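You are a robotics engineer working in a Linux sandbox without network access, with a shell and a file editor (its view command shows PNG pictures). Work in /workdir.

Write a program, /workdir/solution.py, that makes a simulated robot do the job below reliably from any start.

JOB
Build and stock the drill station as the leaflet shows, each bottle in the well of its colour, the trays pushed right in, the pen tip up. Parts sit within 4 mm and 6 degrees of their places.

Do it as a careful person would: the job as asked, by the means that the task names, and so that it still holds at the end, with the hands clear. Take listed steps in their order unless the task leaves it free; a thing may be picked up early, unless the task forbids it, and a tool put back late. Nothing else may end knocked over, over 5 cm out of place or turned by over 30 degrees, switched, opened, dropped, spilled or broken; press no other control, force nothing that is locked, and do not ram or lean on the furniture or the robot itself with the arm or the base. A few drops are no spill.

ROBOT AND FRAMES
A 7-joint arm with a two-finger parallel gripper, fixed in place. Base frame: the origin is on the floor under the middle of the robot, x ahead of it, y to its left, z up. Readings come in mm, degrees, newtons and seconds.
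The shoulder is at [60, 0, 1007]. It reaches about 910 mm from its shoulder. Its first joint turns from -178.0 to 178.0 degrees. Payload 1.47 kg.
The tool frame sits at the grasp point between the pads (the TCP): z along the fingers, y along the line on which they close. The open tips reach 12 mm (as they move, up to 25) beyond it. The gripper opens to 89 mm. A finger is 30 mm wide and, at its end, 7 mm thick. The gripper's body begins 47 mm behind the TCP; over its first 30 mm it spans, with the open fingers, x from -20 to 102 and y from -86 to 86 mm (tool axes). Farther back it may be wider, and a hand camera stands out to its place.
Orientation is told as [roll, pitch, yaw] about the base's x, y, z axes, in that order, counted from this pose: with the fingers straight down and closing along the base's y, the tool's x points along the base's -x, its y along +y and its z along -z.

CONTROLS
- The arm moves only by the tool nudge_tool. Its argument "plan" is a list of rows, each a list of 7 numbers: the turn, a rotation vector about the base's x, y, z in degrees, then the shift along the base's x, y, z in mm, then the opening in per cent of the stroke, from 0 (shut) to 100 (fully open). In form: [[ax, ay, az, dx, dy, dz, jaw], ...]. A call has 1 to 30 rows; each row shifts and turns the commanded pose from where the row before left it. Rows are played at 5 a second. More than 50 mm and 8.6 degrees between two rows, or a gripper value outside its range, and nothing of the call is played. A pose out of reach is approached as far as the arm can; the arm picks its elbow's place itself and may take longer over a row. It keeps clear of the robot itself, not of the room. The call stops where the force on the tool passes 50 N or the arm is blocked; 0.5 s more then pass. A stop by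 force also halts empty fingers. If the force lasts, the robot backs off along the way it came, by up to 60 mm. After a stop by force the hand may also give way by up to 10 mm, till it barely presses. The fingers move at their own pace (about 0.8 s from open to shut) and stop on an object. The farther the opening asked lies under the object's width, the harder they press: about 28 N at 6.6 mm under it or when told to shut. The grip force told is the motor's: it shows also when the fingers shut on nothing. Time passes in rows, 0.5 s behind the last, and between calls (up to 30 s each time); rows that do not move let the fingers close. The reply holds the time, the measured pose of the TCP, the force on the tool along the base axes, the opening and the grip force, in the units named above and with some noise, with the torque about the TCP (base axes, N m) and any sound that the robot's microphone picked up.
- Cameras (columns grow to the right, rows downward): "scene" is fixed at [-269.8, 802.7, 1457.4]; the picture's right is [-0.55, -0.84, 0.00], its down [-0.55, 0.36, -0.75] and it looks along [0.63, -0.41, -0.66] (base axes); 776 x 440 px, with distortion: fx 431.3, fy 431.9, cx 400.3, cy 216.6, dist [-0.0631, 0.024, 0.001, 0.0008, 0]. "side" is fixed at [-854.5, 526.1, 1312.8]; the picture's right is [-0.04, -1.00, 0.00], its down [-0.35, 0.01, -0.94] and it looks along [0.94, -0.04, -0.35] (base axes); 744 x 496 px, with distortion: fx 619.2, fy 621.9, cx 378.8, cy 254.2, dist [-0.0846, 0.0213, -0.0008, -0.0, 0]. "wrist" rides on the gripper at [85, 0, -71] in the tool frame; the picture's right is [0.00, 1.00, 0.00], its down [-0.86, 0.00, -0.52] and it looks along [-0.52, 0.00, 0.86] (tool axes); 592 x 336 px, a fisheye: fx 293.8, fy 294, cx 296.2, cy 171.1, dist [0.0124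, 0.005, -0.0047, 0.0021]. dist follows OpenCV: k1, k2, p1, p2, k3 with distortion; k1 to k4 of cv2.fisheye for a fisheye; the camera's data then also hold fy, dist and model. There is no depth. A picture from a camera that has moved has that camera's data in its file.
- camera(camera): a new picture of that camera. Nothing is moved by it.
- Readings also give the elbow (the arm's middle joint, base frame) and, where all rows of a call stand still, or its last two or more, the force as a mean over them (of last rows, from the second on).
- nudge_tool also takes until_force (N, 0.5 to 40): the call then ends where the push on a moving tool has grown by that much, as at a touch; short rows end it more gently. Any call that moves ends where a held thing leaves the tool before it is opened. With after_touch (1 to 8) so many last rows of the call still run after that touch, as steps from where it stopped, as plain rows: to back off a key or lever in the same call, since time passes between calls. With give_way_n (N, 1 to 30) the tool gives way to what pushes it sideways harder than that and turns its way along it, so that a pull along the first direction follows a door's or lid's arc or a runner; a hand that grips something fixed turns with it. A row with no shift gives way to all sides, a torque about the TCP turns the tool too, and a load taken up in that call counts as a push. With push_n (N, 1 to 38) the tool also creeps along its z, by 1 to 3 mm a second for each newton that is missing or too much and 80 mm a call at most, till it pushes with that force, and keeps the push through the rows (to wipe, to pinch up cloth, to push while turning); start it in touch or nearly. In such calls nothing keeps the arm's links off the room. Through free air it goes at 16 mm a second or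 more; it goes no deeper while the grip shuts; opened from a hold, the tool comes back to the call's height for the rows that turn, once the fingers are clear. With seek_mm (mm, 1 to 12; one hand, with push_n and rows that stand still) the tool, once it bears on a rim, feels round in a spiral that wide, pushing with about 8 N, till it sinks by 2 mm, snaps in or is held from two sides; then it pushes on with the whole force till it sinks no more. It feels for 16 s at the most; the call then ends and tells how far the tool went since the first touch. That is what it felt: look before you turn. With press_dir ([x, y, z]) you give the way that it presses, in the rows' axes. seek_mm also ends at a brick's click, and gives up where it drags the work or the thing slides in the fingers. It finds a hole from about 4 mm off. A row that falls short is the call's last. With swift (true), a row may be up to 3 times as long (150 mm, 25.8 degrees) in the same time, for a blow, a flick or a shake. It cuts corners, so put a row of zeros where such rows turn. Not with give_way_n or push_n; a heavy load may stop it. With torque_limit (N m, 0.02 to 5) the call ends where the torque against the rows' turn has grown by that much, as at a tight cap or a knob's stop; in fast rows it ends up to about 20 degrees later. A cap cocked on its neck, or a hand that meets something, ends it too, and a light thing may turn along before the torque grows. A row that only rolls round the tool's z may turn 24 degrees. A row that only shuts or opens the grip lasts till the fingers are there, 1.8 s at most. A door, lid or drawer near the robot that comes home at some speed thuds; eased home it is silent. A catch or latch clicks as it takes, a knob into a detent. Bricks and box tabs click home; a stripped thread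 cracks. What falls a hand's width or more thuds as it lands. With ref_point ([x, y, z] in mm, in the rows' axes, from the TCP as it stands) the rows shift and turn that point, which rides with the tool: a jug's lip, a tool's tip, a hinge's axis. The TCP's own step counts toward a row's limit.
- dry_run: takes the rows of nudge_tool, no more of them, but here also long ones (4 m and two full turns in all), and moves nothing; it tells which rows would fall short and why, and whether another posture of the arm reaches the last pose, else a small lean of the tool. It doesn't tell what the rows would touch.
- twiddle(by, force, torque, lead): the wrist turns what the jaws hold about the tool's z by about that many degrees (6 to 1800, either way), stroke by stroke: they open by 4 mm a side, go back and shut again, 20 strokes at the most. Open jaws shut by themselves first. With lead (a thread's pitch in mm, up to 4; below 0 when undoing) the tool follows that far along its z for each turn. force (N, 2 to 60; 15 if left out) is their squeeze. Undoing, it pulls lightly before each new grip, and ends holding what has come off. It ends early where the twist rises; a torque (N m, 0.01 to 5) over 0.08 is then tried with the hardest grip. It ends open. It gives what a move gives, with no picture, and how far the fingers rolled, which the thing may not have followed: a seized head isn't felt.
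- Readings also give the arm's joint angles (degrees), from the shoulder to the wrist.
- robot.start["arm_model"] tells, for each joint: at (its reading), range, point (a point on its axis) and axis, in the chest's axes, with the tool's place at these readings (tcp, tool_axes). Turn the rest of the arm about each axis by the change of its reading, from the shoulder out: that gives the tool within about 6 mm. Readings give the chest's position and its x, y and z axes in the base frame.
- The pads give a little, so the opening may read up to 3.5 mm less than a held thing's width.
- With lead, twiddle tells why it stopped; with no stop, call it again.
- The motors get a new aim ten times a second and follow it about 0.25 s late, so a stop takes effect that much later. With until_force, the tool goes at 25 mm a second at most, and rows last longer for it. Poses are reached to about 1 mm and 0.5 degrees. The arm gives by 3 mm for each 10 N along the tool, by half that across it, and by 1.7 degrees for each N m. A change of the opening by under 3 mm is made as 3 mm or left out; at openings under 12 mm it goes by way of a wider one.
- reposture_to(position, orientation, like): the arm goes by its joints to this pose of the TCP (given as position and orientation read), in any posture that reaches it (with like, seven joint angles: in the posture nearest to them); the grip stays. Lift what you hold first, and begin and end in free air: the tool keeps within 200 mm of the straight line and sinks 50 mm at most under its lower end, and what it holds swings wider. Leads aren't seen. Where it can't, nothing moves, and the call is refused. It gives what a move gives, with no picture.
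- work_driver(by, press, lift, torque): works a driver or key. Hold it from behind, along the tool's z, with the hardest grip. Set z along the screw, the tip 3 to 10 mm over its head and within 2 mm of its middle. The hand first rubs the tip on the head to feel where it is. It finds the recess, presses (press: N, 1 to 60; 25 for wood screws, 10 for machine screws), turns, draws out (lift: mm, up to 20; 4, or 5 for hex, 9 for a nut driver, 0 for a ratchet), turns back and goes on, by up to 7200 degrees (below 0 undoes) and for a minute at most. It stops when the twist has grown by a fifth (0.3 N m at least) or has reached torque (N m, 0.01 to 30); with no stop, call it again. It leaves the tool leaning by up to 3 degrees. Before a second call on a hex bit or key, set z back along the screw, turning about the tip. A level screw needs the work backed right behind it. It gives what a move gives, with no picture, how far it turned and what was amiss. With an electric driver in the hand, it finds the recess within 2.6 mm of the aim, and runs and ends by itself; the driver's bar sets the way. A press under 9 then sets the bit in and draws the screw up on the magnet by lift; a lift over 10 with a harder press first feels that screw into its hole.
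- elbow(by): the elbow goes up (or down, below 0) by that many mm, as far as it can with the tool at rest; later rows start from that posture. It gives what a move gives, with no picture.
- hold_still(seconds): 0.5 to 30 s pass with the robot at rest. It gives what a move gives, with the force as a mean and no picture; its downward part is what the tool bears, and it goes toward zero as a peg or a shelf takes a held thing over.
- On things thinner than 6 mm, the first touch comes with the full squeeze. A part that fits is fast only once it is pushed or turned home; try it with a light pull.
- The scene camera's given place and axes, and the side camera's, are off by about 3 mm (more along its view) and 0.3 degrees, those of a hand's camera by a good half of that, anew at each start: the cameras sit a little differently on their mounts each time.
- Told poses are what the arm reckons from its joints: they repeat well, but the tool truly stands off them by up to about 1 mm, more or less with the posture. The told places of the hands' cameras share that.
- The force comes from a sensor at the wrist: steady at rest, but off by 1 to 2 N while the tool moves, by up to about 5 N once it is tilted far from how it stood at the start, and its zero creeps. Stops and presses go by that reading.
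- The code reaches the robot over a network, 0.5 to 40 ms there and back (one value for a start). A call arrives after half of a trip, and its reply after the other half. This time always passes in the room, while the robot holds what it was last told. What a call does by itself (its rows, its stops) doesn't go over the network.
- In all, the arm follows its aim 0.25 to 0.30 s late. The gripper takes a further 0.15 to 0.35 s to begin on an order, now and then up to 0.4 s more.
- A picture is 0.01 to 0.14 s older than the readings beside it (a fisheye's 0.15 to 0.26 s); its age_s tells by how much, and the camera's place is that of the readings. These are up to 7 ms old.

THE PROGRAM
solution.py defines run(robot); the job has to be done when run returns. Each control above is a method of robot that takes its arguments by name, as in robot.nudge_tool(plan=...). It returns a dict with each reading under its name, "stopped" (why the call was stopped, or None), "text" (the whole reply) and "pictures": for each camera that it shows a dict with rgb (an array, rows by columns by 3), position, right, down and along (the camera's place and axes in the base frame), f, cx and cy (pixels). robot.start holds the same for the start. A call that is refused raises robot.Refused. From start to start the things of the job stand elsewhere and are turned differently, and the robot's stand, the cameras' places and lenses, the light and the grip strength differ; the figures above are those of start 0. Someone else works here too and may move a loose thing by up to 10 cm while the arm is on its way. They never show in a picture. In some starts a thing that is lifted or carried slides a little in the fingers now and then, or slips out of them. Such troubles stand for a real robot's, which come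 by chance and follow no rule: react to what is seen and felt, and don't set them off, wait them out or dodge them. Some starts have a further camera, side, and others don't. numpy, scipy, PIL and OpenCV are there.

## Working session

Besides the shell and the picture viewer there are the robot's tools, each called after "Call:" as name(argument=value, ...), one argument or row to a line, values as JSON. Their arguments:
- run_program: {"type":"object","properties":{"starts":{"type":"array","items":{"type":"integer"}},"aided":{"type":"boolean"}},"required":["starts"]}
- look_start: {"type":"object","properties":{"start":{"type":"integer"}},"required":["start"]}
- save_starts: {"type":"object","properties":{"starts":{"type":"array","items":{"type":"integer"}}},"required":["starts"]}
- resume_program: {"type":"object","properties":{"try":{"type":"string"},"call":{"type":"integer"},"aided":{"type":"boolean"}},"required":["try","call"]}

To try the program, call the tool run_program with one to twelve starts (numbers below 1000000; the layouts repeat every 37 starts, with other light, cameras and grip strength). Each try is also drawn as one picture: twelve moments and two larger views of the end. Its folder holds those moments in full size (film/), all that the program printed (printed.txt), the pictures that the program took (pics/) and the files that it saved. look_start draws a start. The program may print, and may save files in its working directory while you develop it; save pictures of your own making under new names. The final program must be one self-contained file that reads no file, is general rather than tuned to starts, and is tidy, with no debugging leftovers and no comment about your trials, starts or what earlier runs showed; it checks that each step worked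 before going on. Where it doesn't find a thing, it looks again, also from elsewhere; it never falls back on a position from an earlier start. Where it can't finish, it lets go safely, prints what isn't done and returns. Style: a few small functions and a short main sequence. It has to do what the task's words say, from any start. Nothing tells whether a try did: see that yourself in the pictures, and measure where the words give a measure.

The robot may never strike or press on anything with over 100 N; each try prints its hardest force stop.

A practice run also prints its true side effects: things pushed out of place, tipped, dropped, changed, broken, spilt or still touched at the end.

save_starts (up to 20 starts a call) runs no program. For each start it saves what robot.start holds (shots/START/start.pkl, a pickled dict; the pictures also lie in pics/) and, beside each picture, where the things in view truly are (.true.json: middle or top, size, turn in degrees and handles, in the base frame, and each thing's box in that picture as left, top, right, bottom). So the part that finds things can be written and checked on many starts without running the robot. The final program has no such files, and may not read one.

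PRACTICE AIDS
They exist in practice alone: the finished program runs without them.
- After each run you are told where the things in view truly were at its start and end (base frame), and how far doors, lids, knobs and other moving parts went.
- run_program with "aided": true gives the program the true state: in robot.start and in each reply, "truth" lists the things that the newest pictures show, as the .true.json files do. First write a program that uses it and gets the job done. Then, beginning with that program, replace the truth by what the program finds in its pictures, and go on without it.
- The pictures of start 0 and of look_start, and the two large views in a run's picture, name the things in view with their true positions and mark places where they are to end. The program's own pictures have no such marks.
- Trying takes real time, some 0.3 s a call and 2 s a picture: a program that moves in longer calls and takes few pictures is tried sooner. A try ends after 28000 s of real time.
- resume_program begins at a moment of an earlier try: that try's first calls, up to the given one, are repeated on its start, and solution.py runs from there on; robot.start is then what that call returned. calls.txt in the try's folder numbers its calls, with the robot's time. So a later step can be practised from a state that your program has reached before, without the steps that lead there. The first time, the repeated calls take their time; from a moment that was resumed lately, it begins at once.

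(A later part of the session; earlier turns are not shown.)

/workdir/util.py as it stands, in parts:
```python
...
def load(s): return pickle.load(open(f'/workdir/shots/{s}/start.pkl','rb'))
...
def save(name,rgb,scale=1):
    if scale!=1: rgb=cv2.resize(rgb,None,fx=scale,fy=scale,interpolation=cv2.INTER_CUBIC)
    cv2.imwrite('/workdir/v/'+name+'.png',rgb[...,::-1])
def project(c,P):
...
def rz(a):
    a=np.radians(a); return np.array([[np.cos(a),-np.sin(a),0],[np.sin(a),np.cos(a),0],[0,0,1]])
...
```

```bash
cd /workdir; cut -c1-260 $(ls -d runs/* | tail -1)/printed.txt | grep -v '^go' | head -90
```

```text
repo [414.9 423.7 950. ] err [0.5 0.  0.3] [-0.1  0.2 -0.2] dt 2.7 want [50. 17.  0. 99.  0. 65.  0.] J [49.7, 16.8, 0.3, 98.3, 0.0, 65.2, 0.2] None
time_s: 2.7
position: [415.4, 423.7, 950.3]
orientation: [-0.1, -0.2, -130.2]
force: [-0.1, -0.2, -0.2]
wrist_torque: [0.01, -0.01, -0.01]
gripper_width: 88.9
grasp_force: 0.0
joint angles: [49.7, 16.8, 0.3, 98.3, 0.0, 65.2, 0.2]
elbow: [146.9, 102.8, 1272.0]
chest position: [-0.1, -0.1, 1007.0]
chest axes: [[1.0, -0.0001, 0.0], [0.0001, 1.0, 0.0], [0.0, 0.0, 1.0]]
[0, 0, 0, 0, 0, 0] [415.0, 423.8, 950.4] [-0.1, -0.2, -130.1] [415.0, 423.9, 950.4] [-0.1, -0.2, -130.1] [-0.1, -0.2, -0.2]
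[0, 0, 0, 10, 0, 0] [424.3, 423.8, 949.7] [-0.1, -0.3, -130.1] [425.0, 423.9, 950.0] [-0.1, -0.2, -130.1] [-0.4, -0.3, -0.1]
[0, 0, 0, 0, 0, 0] [425.0, 423.9, 950.0] [-0.1, -0.2, -130.1] [425.0, 423.9, 950.0] [-0.1, -0.2, -130.1] [-0.3, -0.3, -0.2]
[0, 0, 0, 0, 0, 0] [425.0, 423.9, 950.0] [-0.1, -0.2, -130.1] [425.0, 423.9, 950.0] [-0.1, -0.2, -130.1] [-0.3, -0.3, -0.2]
[0, 0, 0, 0.5, 0, 0] [425.0, 423.9, 950.0] [-0.1, -0.2, -130.1] [425.0, 423.9, 950.0] [-0.1, -0.2, -130.1] [-0.3, -0.3, -0.1]
[0, 0, 0, 0.5, 0, 0] [425.9, 423.1, 950.0] [-0.1, -0.2, -130.1] [425.9, 423.2, 950.0] [-0.1, -0.2, -130.1] [-0.4, -0.3, -0.2]
[0, 0, 0, -0.5, 0, 0] [425.1, 423.8, 950.0] [-0.1, -0.2, -130.1] [425.1, 423.7, 950.1] [-0.1, -0.2, -130.1] [-0.1, -0.3, -0.2]
[0, 0, 0, -0.5, 0, 0] [425.1, 423.7, 950.1] [-0.1, -0.2, -130.1] [425.1, 423.7, 950.1] [-0.1, -0.2, -130.1] [-0.1, -0.3, -0.3]
[0, 0, 0, -0.5, 0, 0] [425.1, 423.7, 950.1] [-0.1, -0.2, -130.1] [425.1, 423.7, 950.1] [-0.1, -0.2, -130.1] [-0.1, -0.3, -0.2]
[0, 0, 0, 0, 40, 0] [423.7, 463.7, 950.0] [-0.1, -0.3, -130.1] [424.0, 463.2, 950.2] [-0.1, -0.2, -130.1] [-0.4, -0.5, -0.2]
[0, 0, 0, 0, 0, 0] [424.1, 463.2, 950.2] [-0.1, -0.2, -130.1] [424.1, 463.2, 950.2] [-0.1, -0.2, -130.1] [-0.4, -0.4, -0.2]
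[0, 0, 0, 0, -40, 0] [424.4, 423.3, 950.5] [-0.1, -0.2, -130.1] [424.3, 423.8, 950.1] [-0.1, -0.2, -130.1] [-0.1, 0.1, -0.2]
[0, 0, 0, 0, 0, 0] [424.3, 423.8, 950.1] [-0.1, -0.2, -130.1] [424.3, 423.7, 950.1] [-0.1, -0.2, -130.1] [-0.1, 0.0, -0.3]
[0.3, 0, 0, 0, 0, 0] [424.4, 423.8, 950.4] [-0.2, 0.3, -130.1] [424.2, 423.7, 950.1] [-0.2, 0.3, -130.1] [-0.1, -0.2, -0.3]
[0.3, 0, 0, 0, 0, 0] [424.2, 423.6, 950.1] [-0.1, 0.3, -130.1] [424.2, 423.7, 950.1] [-0.1, 0.3, -130.1] [0.0, -0.3, -0.4]
[-0.3, 0, 0, 0, 0, 0] [424.2, 423.7, 950.1] [-0.1, 0.3, -130.1] [424.2, 423.7, 950.1] [-0.1, 0.3, -130.1] [-0.1, -0.2, -0.4]
[-0.3, 0, 0, 0, 0, 0] [424.2, 423.7, 950.1] [-0.1, 0.3, -130.1] [424.2, 423.7, 950.1] [-0.1, 0.3, -130.1] [0.1, -0.2, -0.3]
{'stopped': None, 'text': 'would fall short: row 1 (row 1: the arm is stretched; short by 429.0 mm and 0.0 degrees; no clear posture reaches the last pose from here)', 'would fall short': 'row 1 (row 1: the arm is stretched; short by 429.0 mm and 0.0 degrees; 
repo [459.2 476.6 960. ] err [ 0.2 -0.1 -0.5] [-0.1  0.2 -0.1] dt 1.2 want [50. 31. -0. 76.  0. 73.  0.] J [49.1, 31.1, 1.3, 75.7, -0.6, 73.4, 0.4] None
repo [465.7 458.7 960. ] err [ 0.1  0.1 -0.2] [ 0.1 -0.   0. ] dt 2.0 want [49. 29.  0. 79.  0. 72. 59.] J [48.1, 28.6, 0.5, 79.4, -0.2, 71.9, 58.6] None
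repo [453.5 444.1 960. ] err [-0.3 -0.5  0.2] [ 0.1 -0.2  0. ] dt 2.0 want [ 48.  24.   0.  86.   0.  70. 118.] J [48.8, 24.2, -0.4, 86.1, 0.1, 69.6, 118.4] None
repo [443.7 443.3 960. ] err [ 0.2 -0.5 -0.2] [-0.1 -0.1  0.1] dt 1.4 want [ 49.  23.   0.  88.   0.  69. 149.] J [49.8, 23.0, -0.8, 87.9, 0.2, 69.2, 148.9] None
repo [429.1 455.5 960. ] err [-0.1 -0.3  0.1] [0.1 0.1 0.1] dt 6.6 want [  51.   23.    0.   88.    0.   69. -149.] J [48.0, 23.0, 3.6, 87.9, -1.4, 69.2, -148.3] None
repo [428.3 465.3 960. ] err [-0.2  0.3 -0.5] [0.1 0.1 0.1] dt 1.4 want [  52.   25.    0.   86.    0.   70. -118.] J [51.5, 24.5, 0.2, 85.7, 0.1, 69.8, -118.5] None
repo [440.5 479.9 960. ] err [ 0.3 -0.2  0.2] [-0.1  0.1  0.1] dt 1.9 want [ 52.  29.  -0.  79.   0.  72. -58.] J [50.2, 28.9, 1.9, 79.0, -1.0, 72.3, -58.0] None
repo [ -50.  520. 1000.] err [ 0.7  0.8 -0.7] [0.1 0.2 0. ] dt 2.0 want [102.  11.  -0.  98.   0.  71.  14.] J [98.6, 10.9, 3.5, 98.3, -0.6, 70.7, 14.3] None
repo [ -50.  520. 1000.] err [ 0.3 -0.2  0.3] [ 0.2 -0.1  0.1] dt 3.9 want [102.  11.   0.  98.   0.  71. 104.] J [102.0, 10.6, -0.1, 98.5, -0.2, 70.7, 104.0] None
repo [168.5 512.  960. ] err [ 0.6 -0.3  0.5] [ 0.3  0.1 -0. ] dt 2.2 want [ 81.   5.  -1. 115.  -7.  52.  39.] J [84.5, 4.6, -4.7, 115.1, -6.6, 52.0, 38.7] None
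repo [175.4 528.8 960. ] err [ 0.6  0.2 -0.3] [ 0.1 -0.1 -0.2] dt 2.5 want [ 78.  14.   0. 101.   0.  65. 123.] J [78.2, 14.0, -0.6, 100.6, 0.1, 65.3, 122.8] None
repo [298.8 624.6 960. ] err [0.4 0.  0.7] [ 0.2  0.1 -0.1] dt 4.4 want [ 73.  54.  -2.  37.  -8.  94. -63.] J [70.6, 53.7, 4.6, 37.4, -12.4, 93.6, -61.7] None
repo [ 55.4 630.  960. ] err [0.8 0.3 0.2] [-0.  0.  0.] dt 5.2 want [ 85.  25.   2.  88.  13.  58. 121.] J [85.0, 24.8, 1.9, 88.1, 13.1, 58.7, 120.7] None
repo [491.3 140.6 960. ] err [ 0.3 -0.4  0.3] [ 0.1  0.1 -0.2] dt 3.7 want [ 16.  -9.  -0. 130.   6.  50. -33.] J [19.3, -8.5, -3.1, 129.9, 5.7, 50.1, -32.0] None
repo [498.2 157.4 960. ] err [-0.1  0.2  0. ] [ 0.1  0.1 -0.1] dt 2.7 want [ 20.  -0.   0. 118.   0.  62.  65.] J [15.7, -0.3, 4.0, 118.4, 0.1, 61.8, 64.8] None
repo [508.1 147.5 960. ] err [ 0.8 -0.   0.6] [0. 0. 0.] dt 4.4 want [  18.    1.    0.  117.    0.   62. -117.] J [13.4, 1.0, 4.8, 117.0, -0.1, 62.0, -116.7] None
repo [655.9 304.7 960. ] err [-0.1  0.1 -0.3] [-0.1  0.1  0. ] dt 2.7 want [ 25.  29.   1.  83.   5.  54. -22.] J [24.8, 29.2, 1.1, 82.8, 5.4, 53.9, -21.9] None
repo [684.4 290.1 960. ] err [ 0.  -0.3  0.3] [-0.1 -0.2  0. ] dt 2.6 want [27. 50. -1. 45. -4. 83. 72.] J [28.5, 49.3, -4.3, 46.2, -1.7, 82.8, 71.0] None
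repo [625.9 349.7 960. ] err [ 0.3 -0.2  0.3] [-0.1  0.1 -0. ] dt 4.1 want [ 36.  40.  -1.  62.  -9.  76. -98.] J [34.0, 40.6, 1.8, 61.1, -11.3, 77.1, -97.2] None
repo [607.3 324.2 960. ] err [ 1.  -0.   0.1] [ 0.1 -0.1  0. ] dt 2.0 want [  32.   26.   -1.   87.   -3.   58. -162.] J [29.6, 25.6, 2.4, 86.7, -4.5, 58.1, -161.3] None
repo [666.3 276.1 960. ] err [ 0.5 -0.1  0.2] [ 0.2 -0.2  0.1] dt 6.0 want [ 21.  39.   1.  64.   9.  74. 104.] J [20.9, 39.2, 0.4, 63.8, 9.9, 74.3, 103.7] None
repo [716.4 225.3 960. ] err [-0.4  0.5 -0.2] [-0.  -0.1  0.2] dt 5.7 want [  24.   33.   -3.   79.  -11.   52. -143.] J [22.5, 32.4, -1.0, 79.5, -12.6, 51.5, -142.0] None
repo [742.8 183.8 960. ] err [-0.4 -0.2 -0.1] [ 0.1 -0.1 -0. ] dt 5.7 want [  8.  44.   3.  58.  17.  70. 110.] J [9.3, 44.1, 0.4, 58.3, 19.1, 70.0, 109.1] None
repo [748.8 146.8 960. ] err [-0.2  0.3  0.6] [-0.2 -0.2 -0. ] dt 5.6 want [  17.   36.   -3.   74.  -12.   54. -139.] J [17.3, 35.4, -3.0, 74.4, -12.1, 54.1, -139.1] None
```

```bash
cd /workdir; python3 -c "
from util import *
S=pickle.load(open('runs/004_start0/shots.pkl','rb'))
print([(i,n) for i,(n,c,r) in enumerate(S)])
im=[c['rgb'] for n,c,r in S]
def sheet(name,ids,cols,sc):
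    L=[im[i].copy() for i in ids]
    for i,l in zip(ids,L): cv2.putText(l,str(i),(10,25),0,.8,(255,255,0),2)
    while len(L)%cols: L.append(L[0]*0)
    save(name,np.vstack([np.hstack(L[i:i+cols]) for i in range(0,len(L),cols)]),sc)
sheet('a',[17,18,19,20,21,22,12,14],2,1.4)
sheet('b',list(range(24,32)),2,1.4)
save('c',np.hstack([im[i][0:330,300:560] for i in (8,15,16)]),2.4)
"
```

```text
[(0, 'base'), (1, 'base'), (2, 'base'), (3, 'base'), (4, 'base'), (5, 'base'), (6, 'base'), (7, 'jaw100 88.9'), (8, 'grip'), (9, 'jaw70 61.9'), (10, 'jaw50 44.8'), (11, 'jaw30 27.0'), (12, 'grip'), (13, 'jaw10 8.0'), (14, 'jaw0 0.0'), (15, 'grip'), (16, 'grip'), (17, 'tray'), (18, 'tray'), (19, 'tray'), (20, 'bot'), (21, 'roof'), (22, 'roof'), (23, 'roof'), (24, 'side'), (25, 'side'), (26, 'side'), (27, 'side'), (28, 'side'), (29, 'pen'), (30, 'pen'), (31, 'bot')]Traceback (most recent call last):
  File "<string>", line 11, in <module>
    sheet('a',[17,18,19,20,21,22,12,14],2,1.4)
    ~~~~~^^^^^^^^^^^^^^^^^^^^^^^^^^^^^^^^^^^^^
  File "<string>", line 10, in sheet
    save(name,np.vstack([np.hstack(L[i:i+cols]) for i in range(0,len(L),cols)]),sc)
                         ~~~~~~~~~^^^^^^^^^^^^^
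    return _nx.concatenate(arrs, 1, dtype=dtype, casting=casting)
           ~~~~~~~~~~~~~~~^^^^^^^^^^^^^^^^^^^^^^^^^^^^^^^^^^^^^^^
ValueError: all the input array dimensions except for the concatenation axis must match exactly, but along dimension 0, the array at index 0 has size 496 and the array at index 1 has size 336
```

View /workdir/v/a.png

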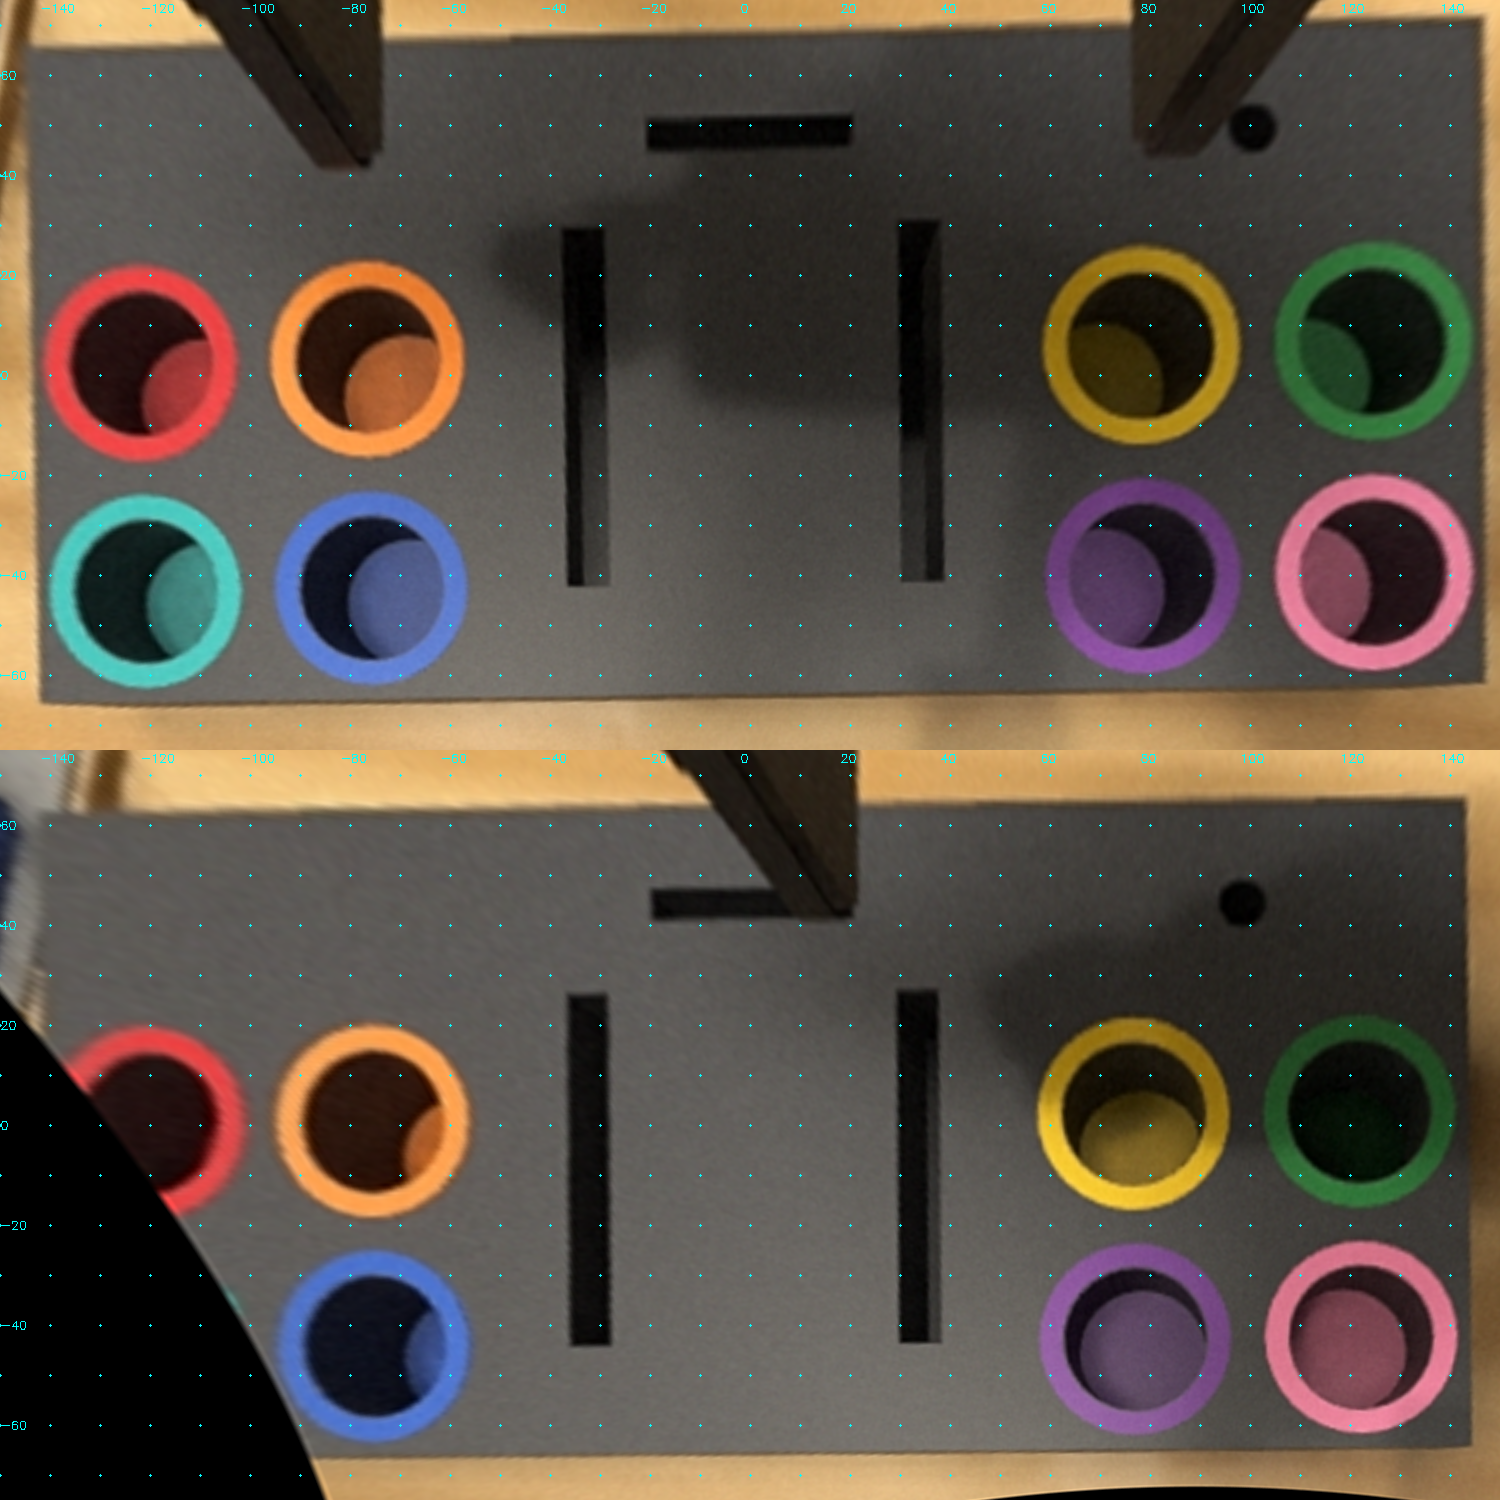

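View /workdir/v/b.png

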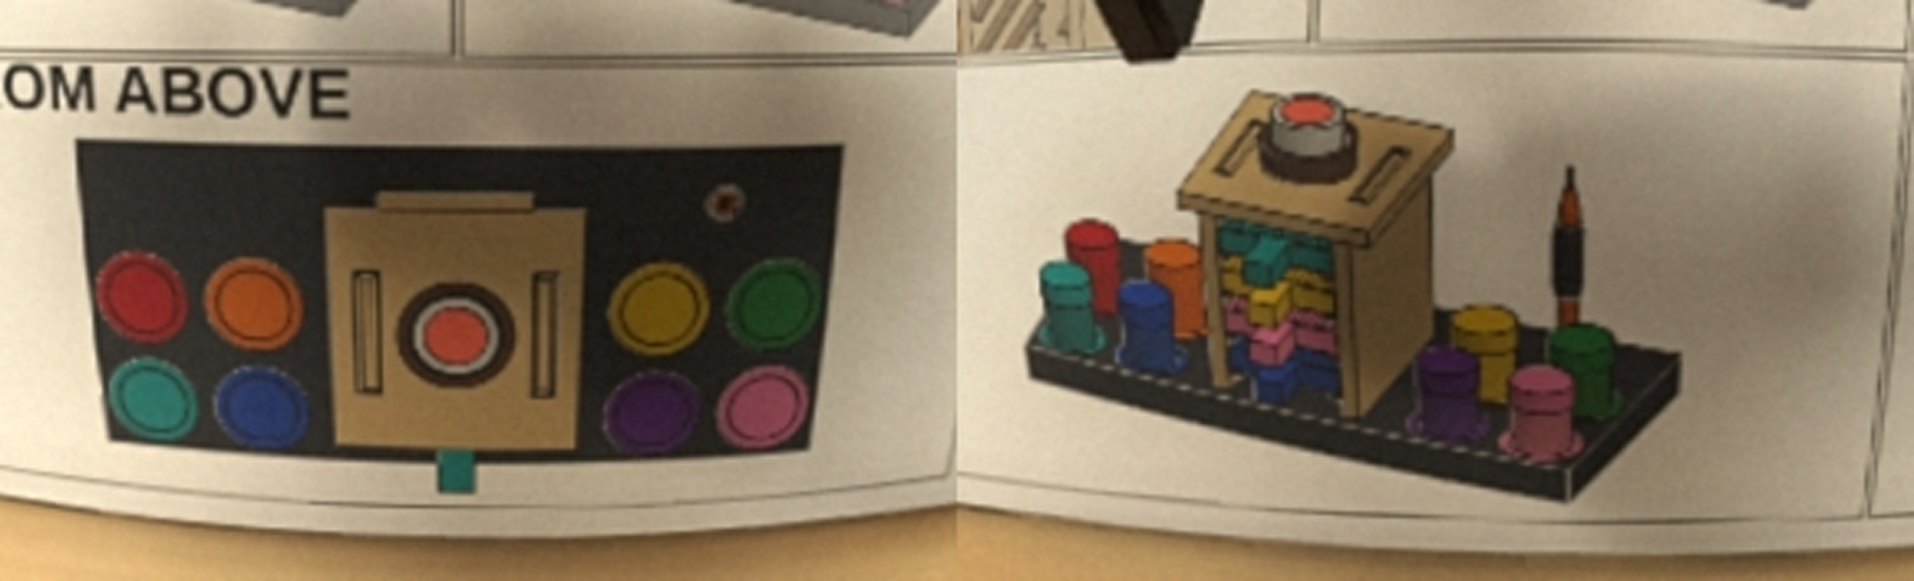

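View /workdir/v/c.png

```text
The path /workdir/v/c.png does not exist. Please provide a valid path.
```

```bash
cd /workdir; cat >> util.py <<'E'
def sheet(name,ims,cols,sc=1,labels=None):
    h=max(i.shape[0] for i in ims); w=max(i.shape[1] for i in ims); L=[]
    for k,i in enumerate(ims):
        l=np.zeros((h,w,3),np.uint8); l[:i.shape[0],:i.shape[1]]=i
        if labels is not None: cv2.putText(l,str(labels[k]),(6,18),0,.55,(255,255,0),1,cv2.LINE_AA)
        L.append(l)
    while len(L)%cols: L.append(L[0]*0)
    save(name,np.vstack([np.hstack(L[i:i+cols]) for i in range(0,len(L),cols)]),sc)
E
python3 -c "
from util import *
S=pickle.load(open('runs/004_start0/shots.pkl','rb'))
im=[c['rgb'] for n,c,r in S]
ids=[17,18,19,20,21,22,11,14]; sheet('a',[im[i][:,100:500] for i in ids],3,1.5,ids)
ids=list(range(24,32)); sheet('b',[im[i][:,100:500] for i in ids],3,1.5,ids)
save('c',np.hstack([im[i][0:330,300:560] for i in (8,15,16)]),2.2)
"
```

```text
(no output)
```

View /workdir/v/a.png

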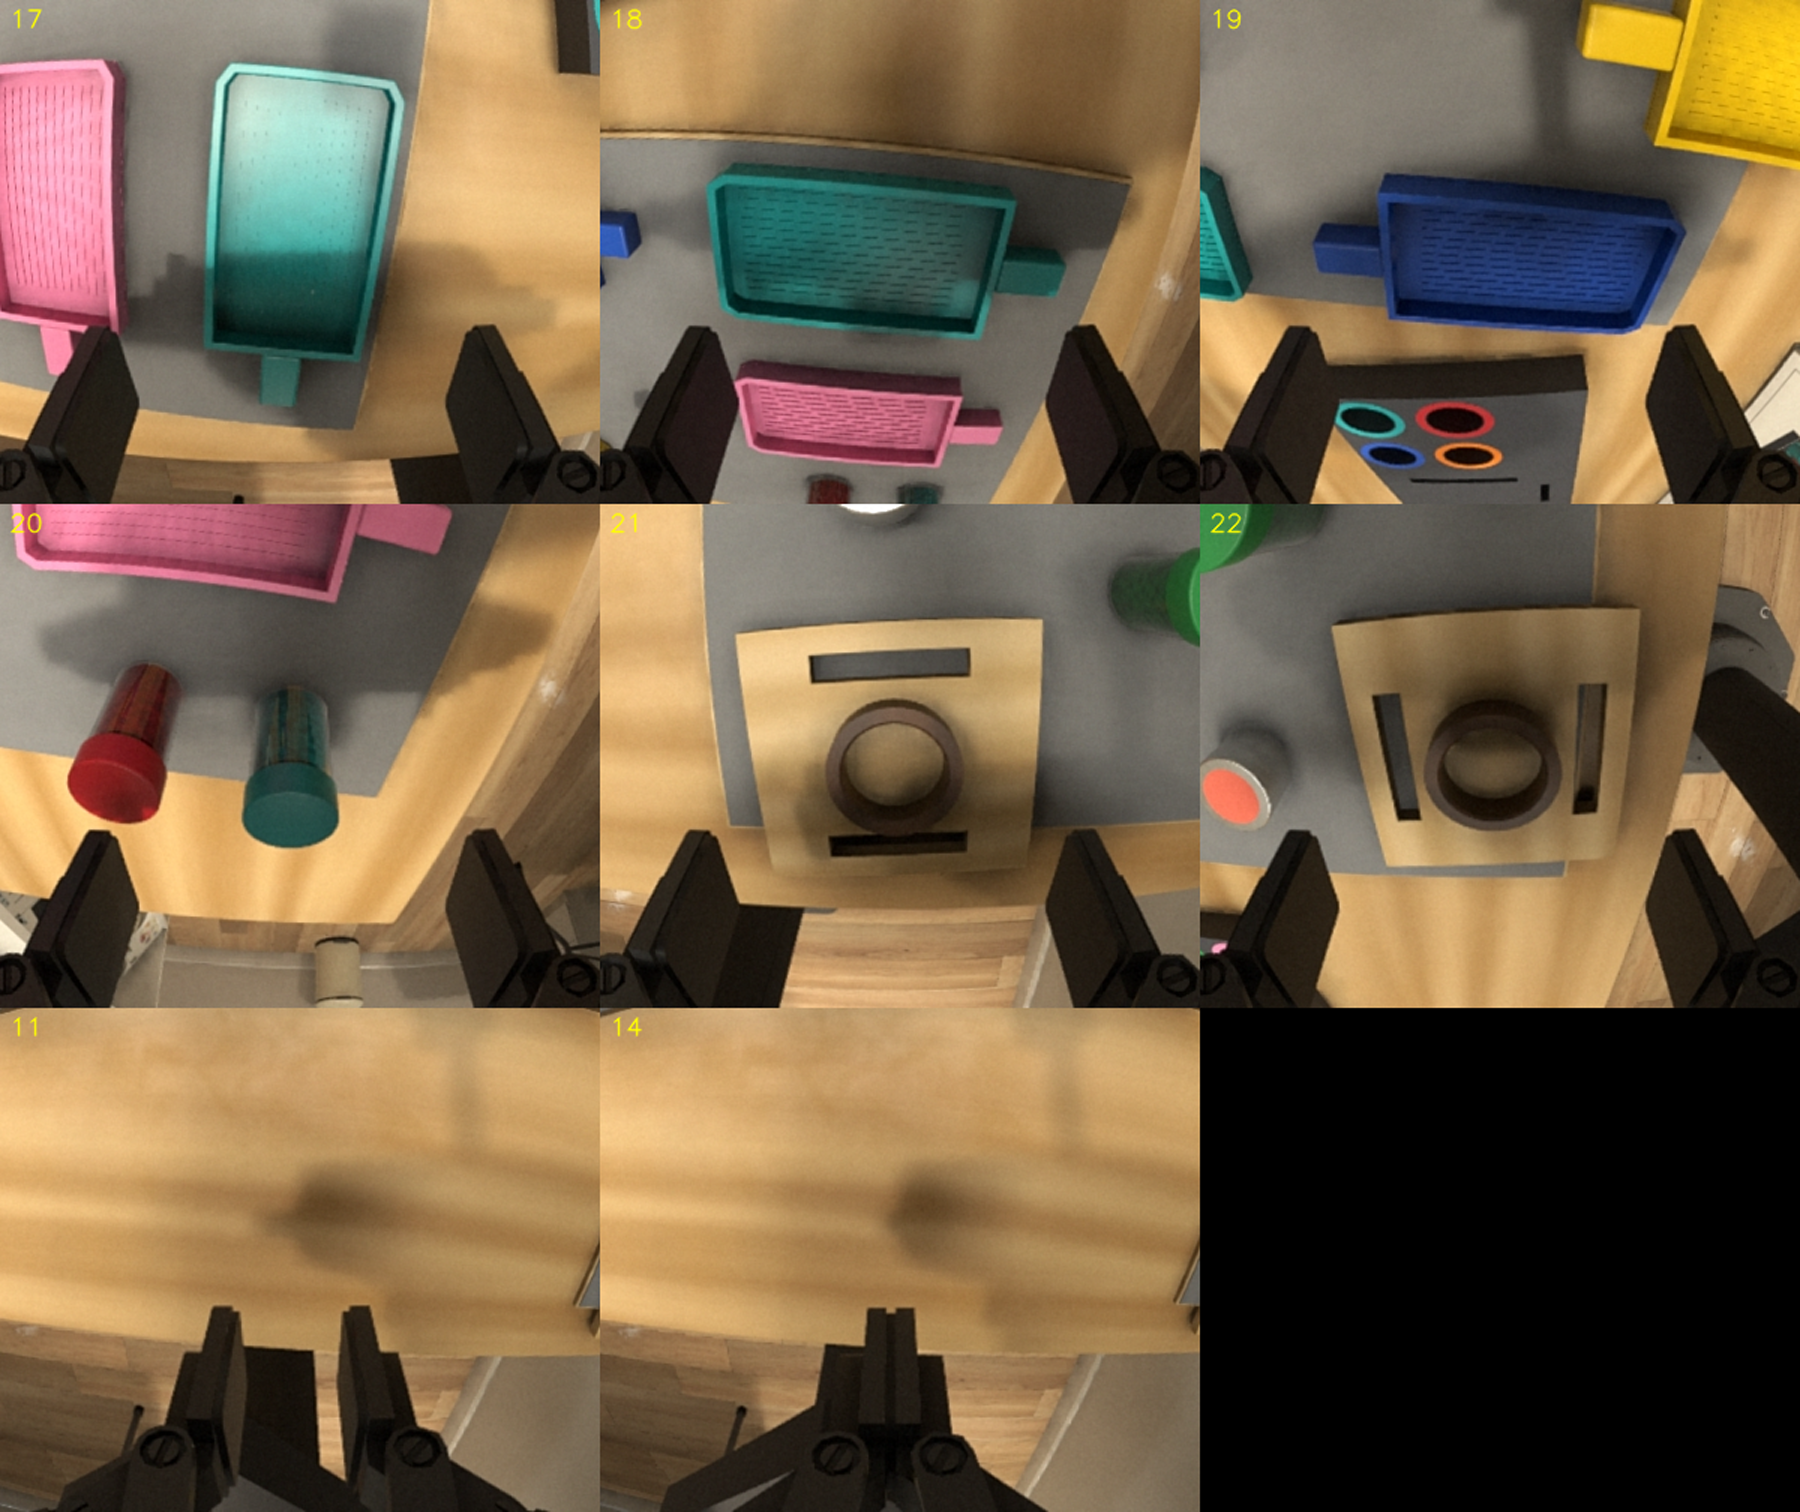

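View /workdir/v/b.png

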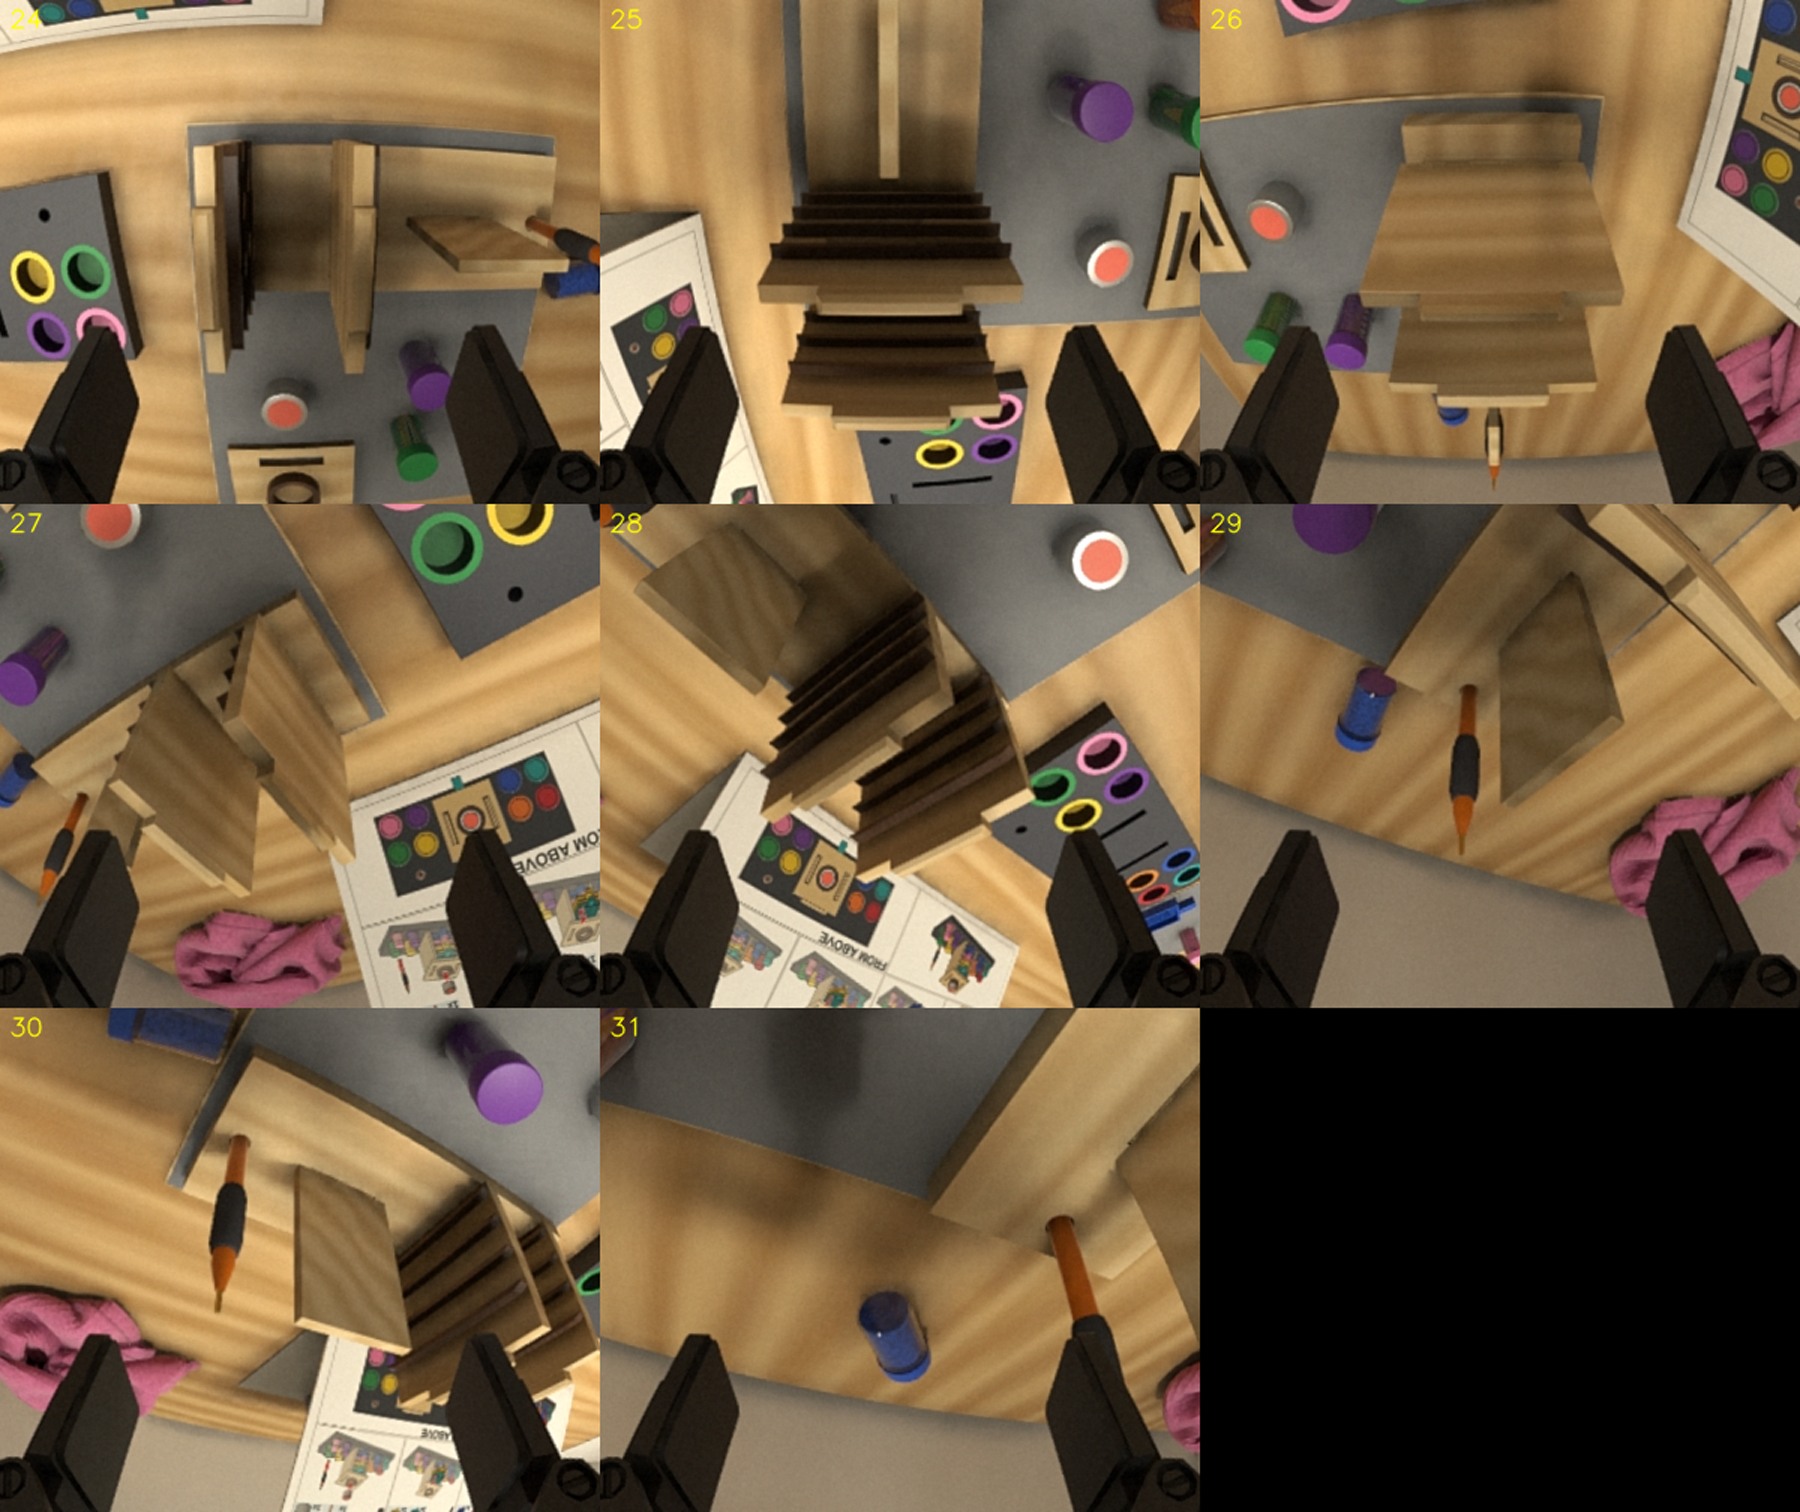

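View /workdir/v/c.png

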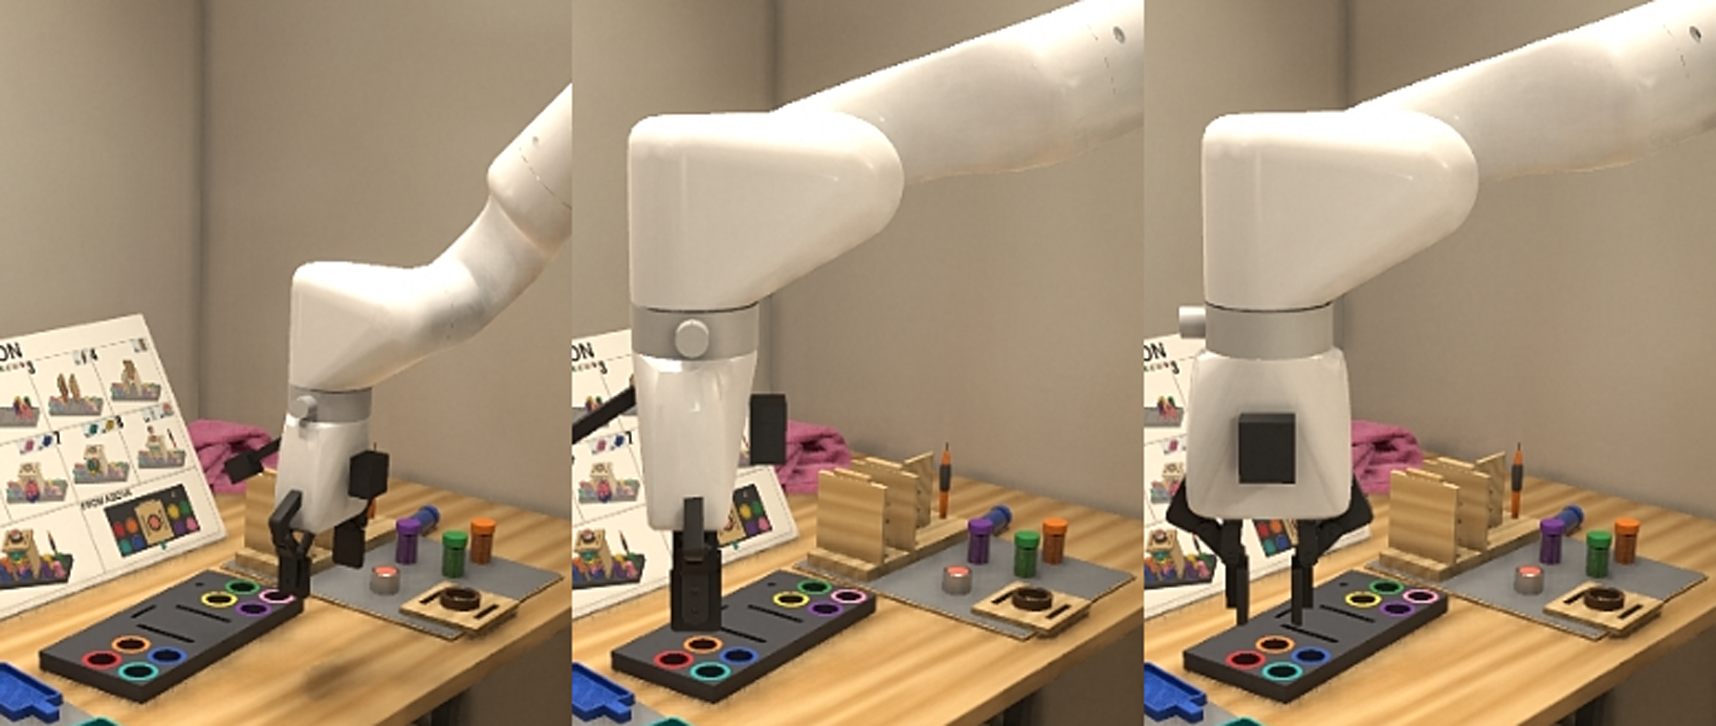

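```bash
cd /workdir; cat > meas.py <<'E'
from util import *
from scipy.spatial.transform import Rotation as Rot
R0=np.diag([-1.,1,-1])
def rv(v): return Rot.from_rotvec(v,degrees=True).as_matrix()
def seg(a,b,step=3):
    a=np.array(a,float);b=np.array(b,float); return a,b
def line(a,b,n):
    a=np.array(a,float);b=np.array(b,float); t=((np.arange(n)+1)/(n+1))[:,None]
    return np.hstack([a+t*(b-a),np.tile((b-a)/np.linalg.norm(b-a),(n,1))])
def loop(pts,z,n):
    return np.vstack([line([*pts[i],z],[*pts[(i+1)%len(pts)],z],n) for i in range(len(pts))])
def rectl(cx,cy,w,h,z,n=12): return loop([(cx-w/2,cy-h/2),(cx+w/2,cy-h/2),(cx+w/2,cy+h/2),(cx-w/2,cy+h/2)],z,n)
def circ(cx,cy,r,z,n=32):
    a=np.arange(n)*2*np.pi/n; return np.c_[cx+r*np.cos(a),cy+r*np.sin(a),np.full(n,z),-np.sin(a),np.cos(a),0*a]
def place(E,R,p): return np.hstack([E[:,:3]@R.T+p,E[:,3:]@R.T])
def fixcam(c,d):
    A=np.array([c['right'],c['down'],c['along']]); c=dict(c)
    c['position']=c['position']+d[:3]@A; A2=rv(d[3:]).T@A
    c['right'],c['down'],c['along']=A2; return c
def prep(c): return cv2.GaussianBlur(c['rgb'].astype(np.float32),(0,0),.7)
def find(c,img,E,reach,thr=4):
    uv=project(c,E[:,:3]); t=project(c,E[:,:3]+.1*E[:,3:])-uv; t/=np.linalg.norm(t,axis=1)[:,None]+1e-12
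    n=np.c_[-t[:,1],t[:,0]]; s=np.arange(-reach-.5,reach+.6,.5)
    P=(uv[:,None]+s[None,:,None]*n[:,None]).astype(np.float32)
    pr=cv2.remap(img,P[...,0],P[...,1],cv2.INTER_CUBIC)
    g=np.linalg.norm(pr[:,2:]-pr[:,:-2],axis=2); k=np.argmax(g,1); ok=(k>0)&(k<g.shape[1]-1); k=np.clip(k,1,g.shape[1]-2); i=np.arange(len(k))
    a,b,cc=g[i,k-1],g[i,k],g[i,k+1]; off=s[k+1]+.25*np.clip((a-cc)/(a-2*b+cc-1e-6),-1,1)
    h,w=img.shape[:2]; ok&=(b>thr)&(uv[:,0]>5)&(uv[:,0]<w-5)&(uv[:,1]>5)&(uv[:,1]<h-5)
    return uv+off[:,None]*n,n,ok*1.
def fit(cams,model,x0,sig,reaches=(6,4,3,2,2,2),camf=None,mask=None):
    x=np.array(x0,float); x0=x.copy(); imgs=[prep(c) for c in cams]; sig=np.array(sig,float)
    cf=camf or (lambda c,x,i:c)
    for reach in reaches:
        F=[]
        for i,(c,im) in enumerate(zip(cams,imgs)):
            E=model(x,i); f=list(find(cf(c,x,i),im,E,reach))
            if mask: f[2]=f[2]*mask(i,cf(c,x,i),E)
            F.append(f)
        res=lambda x: np.concatenate([((project(cf(c,x,i),model(x,i)[:,:3])-f[0])*f[1]).sum(1) for i,(c,f) in enumerate(zip(cams,F))])
        w0=np.concatenate([f[2] for f in F]); r0=res(x); J=np.array([(res(x+1e-2*e)-r0)/1e-2 for e in np.eye(len(x))]).T; dx=0*x
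        for it in range(8):
            r=r0+J@dx; w=w0/(1+(r/(reach*.2))**2)
            dx=-np.linalg.solve(J.T@(w[:,None]*J)+np.diag(1/sig**2),J.T@(w*r0)+(x-x0)/sig**2)
        x+=dx
    r=res(x); return x,np.median(np.abs(r[w0>0])),((np.abs(r)<1)*w0).mean()
def draw(c,E,sc=3,box=True):
    im=cv2.resize(c['rgb'],None,fx=sc,fy=sc,interpolation=cv2.INTER_CUBIC); uv=(project(c,E[:,:3])+.5)*sc-.5
    for u,v in uv: cv2.circle(im,(int(round(u)),int(round(v))),1,(0,255,255),-1)
    if box:
        a=np.maximum(uv.min(0)-25,0).astype(int); b=(uv.max(0)+25).astype(int); im=im[a[1]:b[1],a[0]:b[0]]
    return im
E
cat > m1.py <<'E'
from meas import *
S=pickle.load(open('runs/004_start0/shots.pkl','rb')); C=[s[1] for s in S[:7]]
names='x y z yaw c0 c1 c2 r0 r1 r2 wx1 wx2 wy1 wy2 ro ri sx sy sw sl by bw bl px py pr'.split()
x0=[447,462,762,-40,0,0,0,0,0,0,76,121,2,-43,19,14,33,-9,8,70,44,40,6,98,44,4.5]
def geo(x):
    wx1,wx2,wy1,wy2,ro,ri,sx,sy,sw,sl,by,bw,bl,px,py,pr=x[10:]
    E=[circ(s*a,b,r,0) for s in(-1,1) for a in (wx1,wx2) for b in (wy1,wy2) for r in (ro,ri)]
    E+=[rectl(s*sx,sy,sw,sl,0) for s in (-1,1)]+[rectl(0,by,bw,bl,0),circ(px,py,pr,0),rectl(0,0,286,130,0,40)]
    return np.vstack(E)
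model=lambda x,i: place(geo(x),rz(x[3]),x[:3])
x,m,f=fit(C,model,x0,[10]*26,camf=lambda c,x,i:fixcam(c,x[4:10]))
print(dict(zip(names,x.round(2).tolist())),m,f)
G=geo(x)
for c in C:
    y,m,f=fit([fixcam(c,x[4:10])],lambda y,i:place(G,rv(y[3:])@rz(x[3]),x[:3]+y[:3]),[0]*6,[10]*6,(2,2,2)); print(y.round(2),round(m,2),round(f,2))
np.save('cal0.npy',x[4:10])
E
python3 m1.py
```

```text
{'x': 447.77, 'y': 462.26, 'z': 764.01, 'yaw': -46.06, 'c0': 13.01, 'c1': 2.74, 'c2': -0.33, 'r0': -0.08, 'r1': -3.45, 'r2': 5.71, 'wx1': 76.09, 'wx2': 121.13, 'wy1': 2.0, 'wy2': -43.06, 'ro': 19.11, 'ri': 14.26, 'sx': 33.03, 'sy': -8.0, 'sw': 8.29, 'sl': 70.49, 'by': 45.0, 'bw': 40.52, 'bl': 6.36, 'px': 98.03, 'py': 43.99, 'pr': 4.61} 0.23387234741409443 0.8581536388140162
[-0.17  0.15 -0.05 -0.07 -0.19 -0.01] 0.13 0.93
[ 0.09  0.1  -0.06 -0.07 -0.11 -0.04] 0.15 0.86
[ 0.07  0.12 -0.41 -0.11 -0.15  0.01] 0.13 0.77
[-0.27 -0.01 -0.26 -0.1  -0.1   0.03] 0.13 0.91
[ 0.    0.11  0.13 -0.12 -0.03 -0.  ] 0.12 0.89
[-0.16  0.21  0.26 -0.16 -0.02 -0.02] 0.14 0.79
[-0.1  -0.07  0.36 -0.14 -0.08  0.01] 0.15 0.9
```

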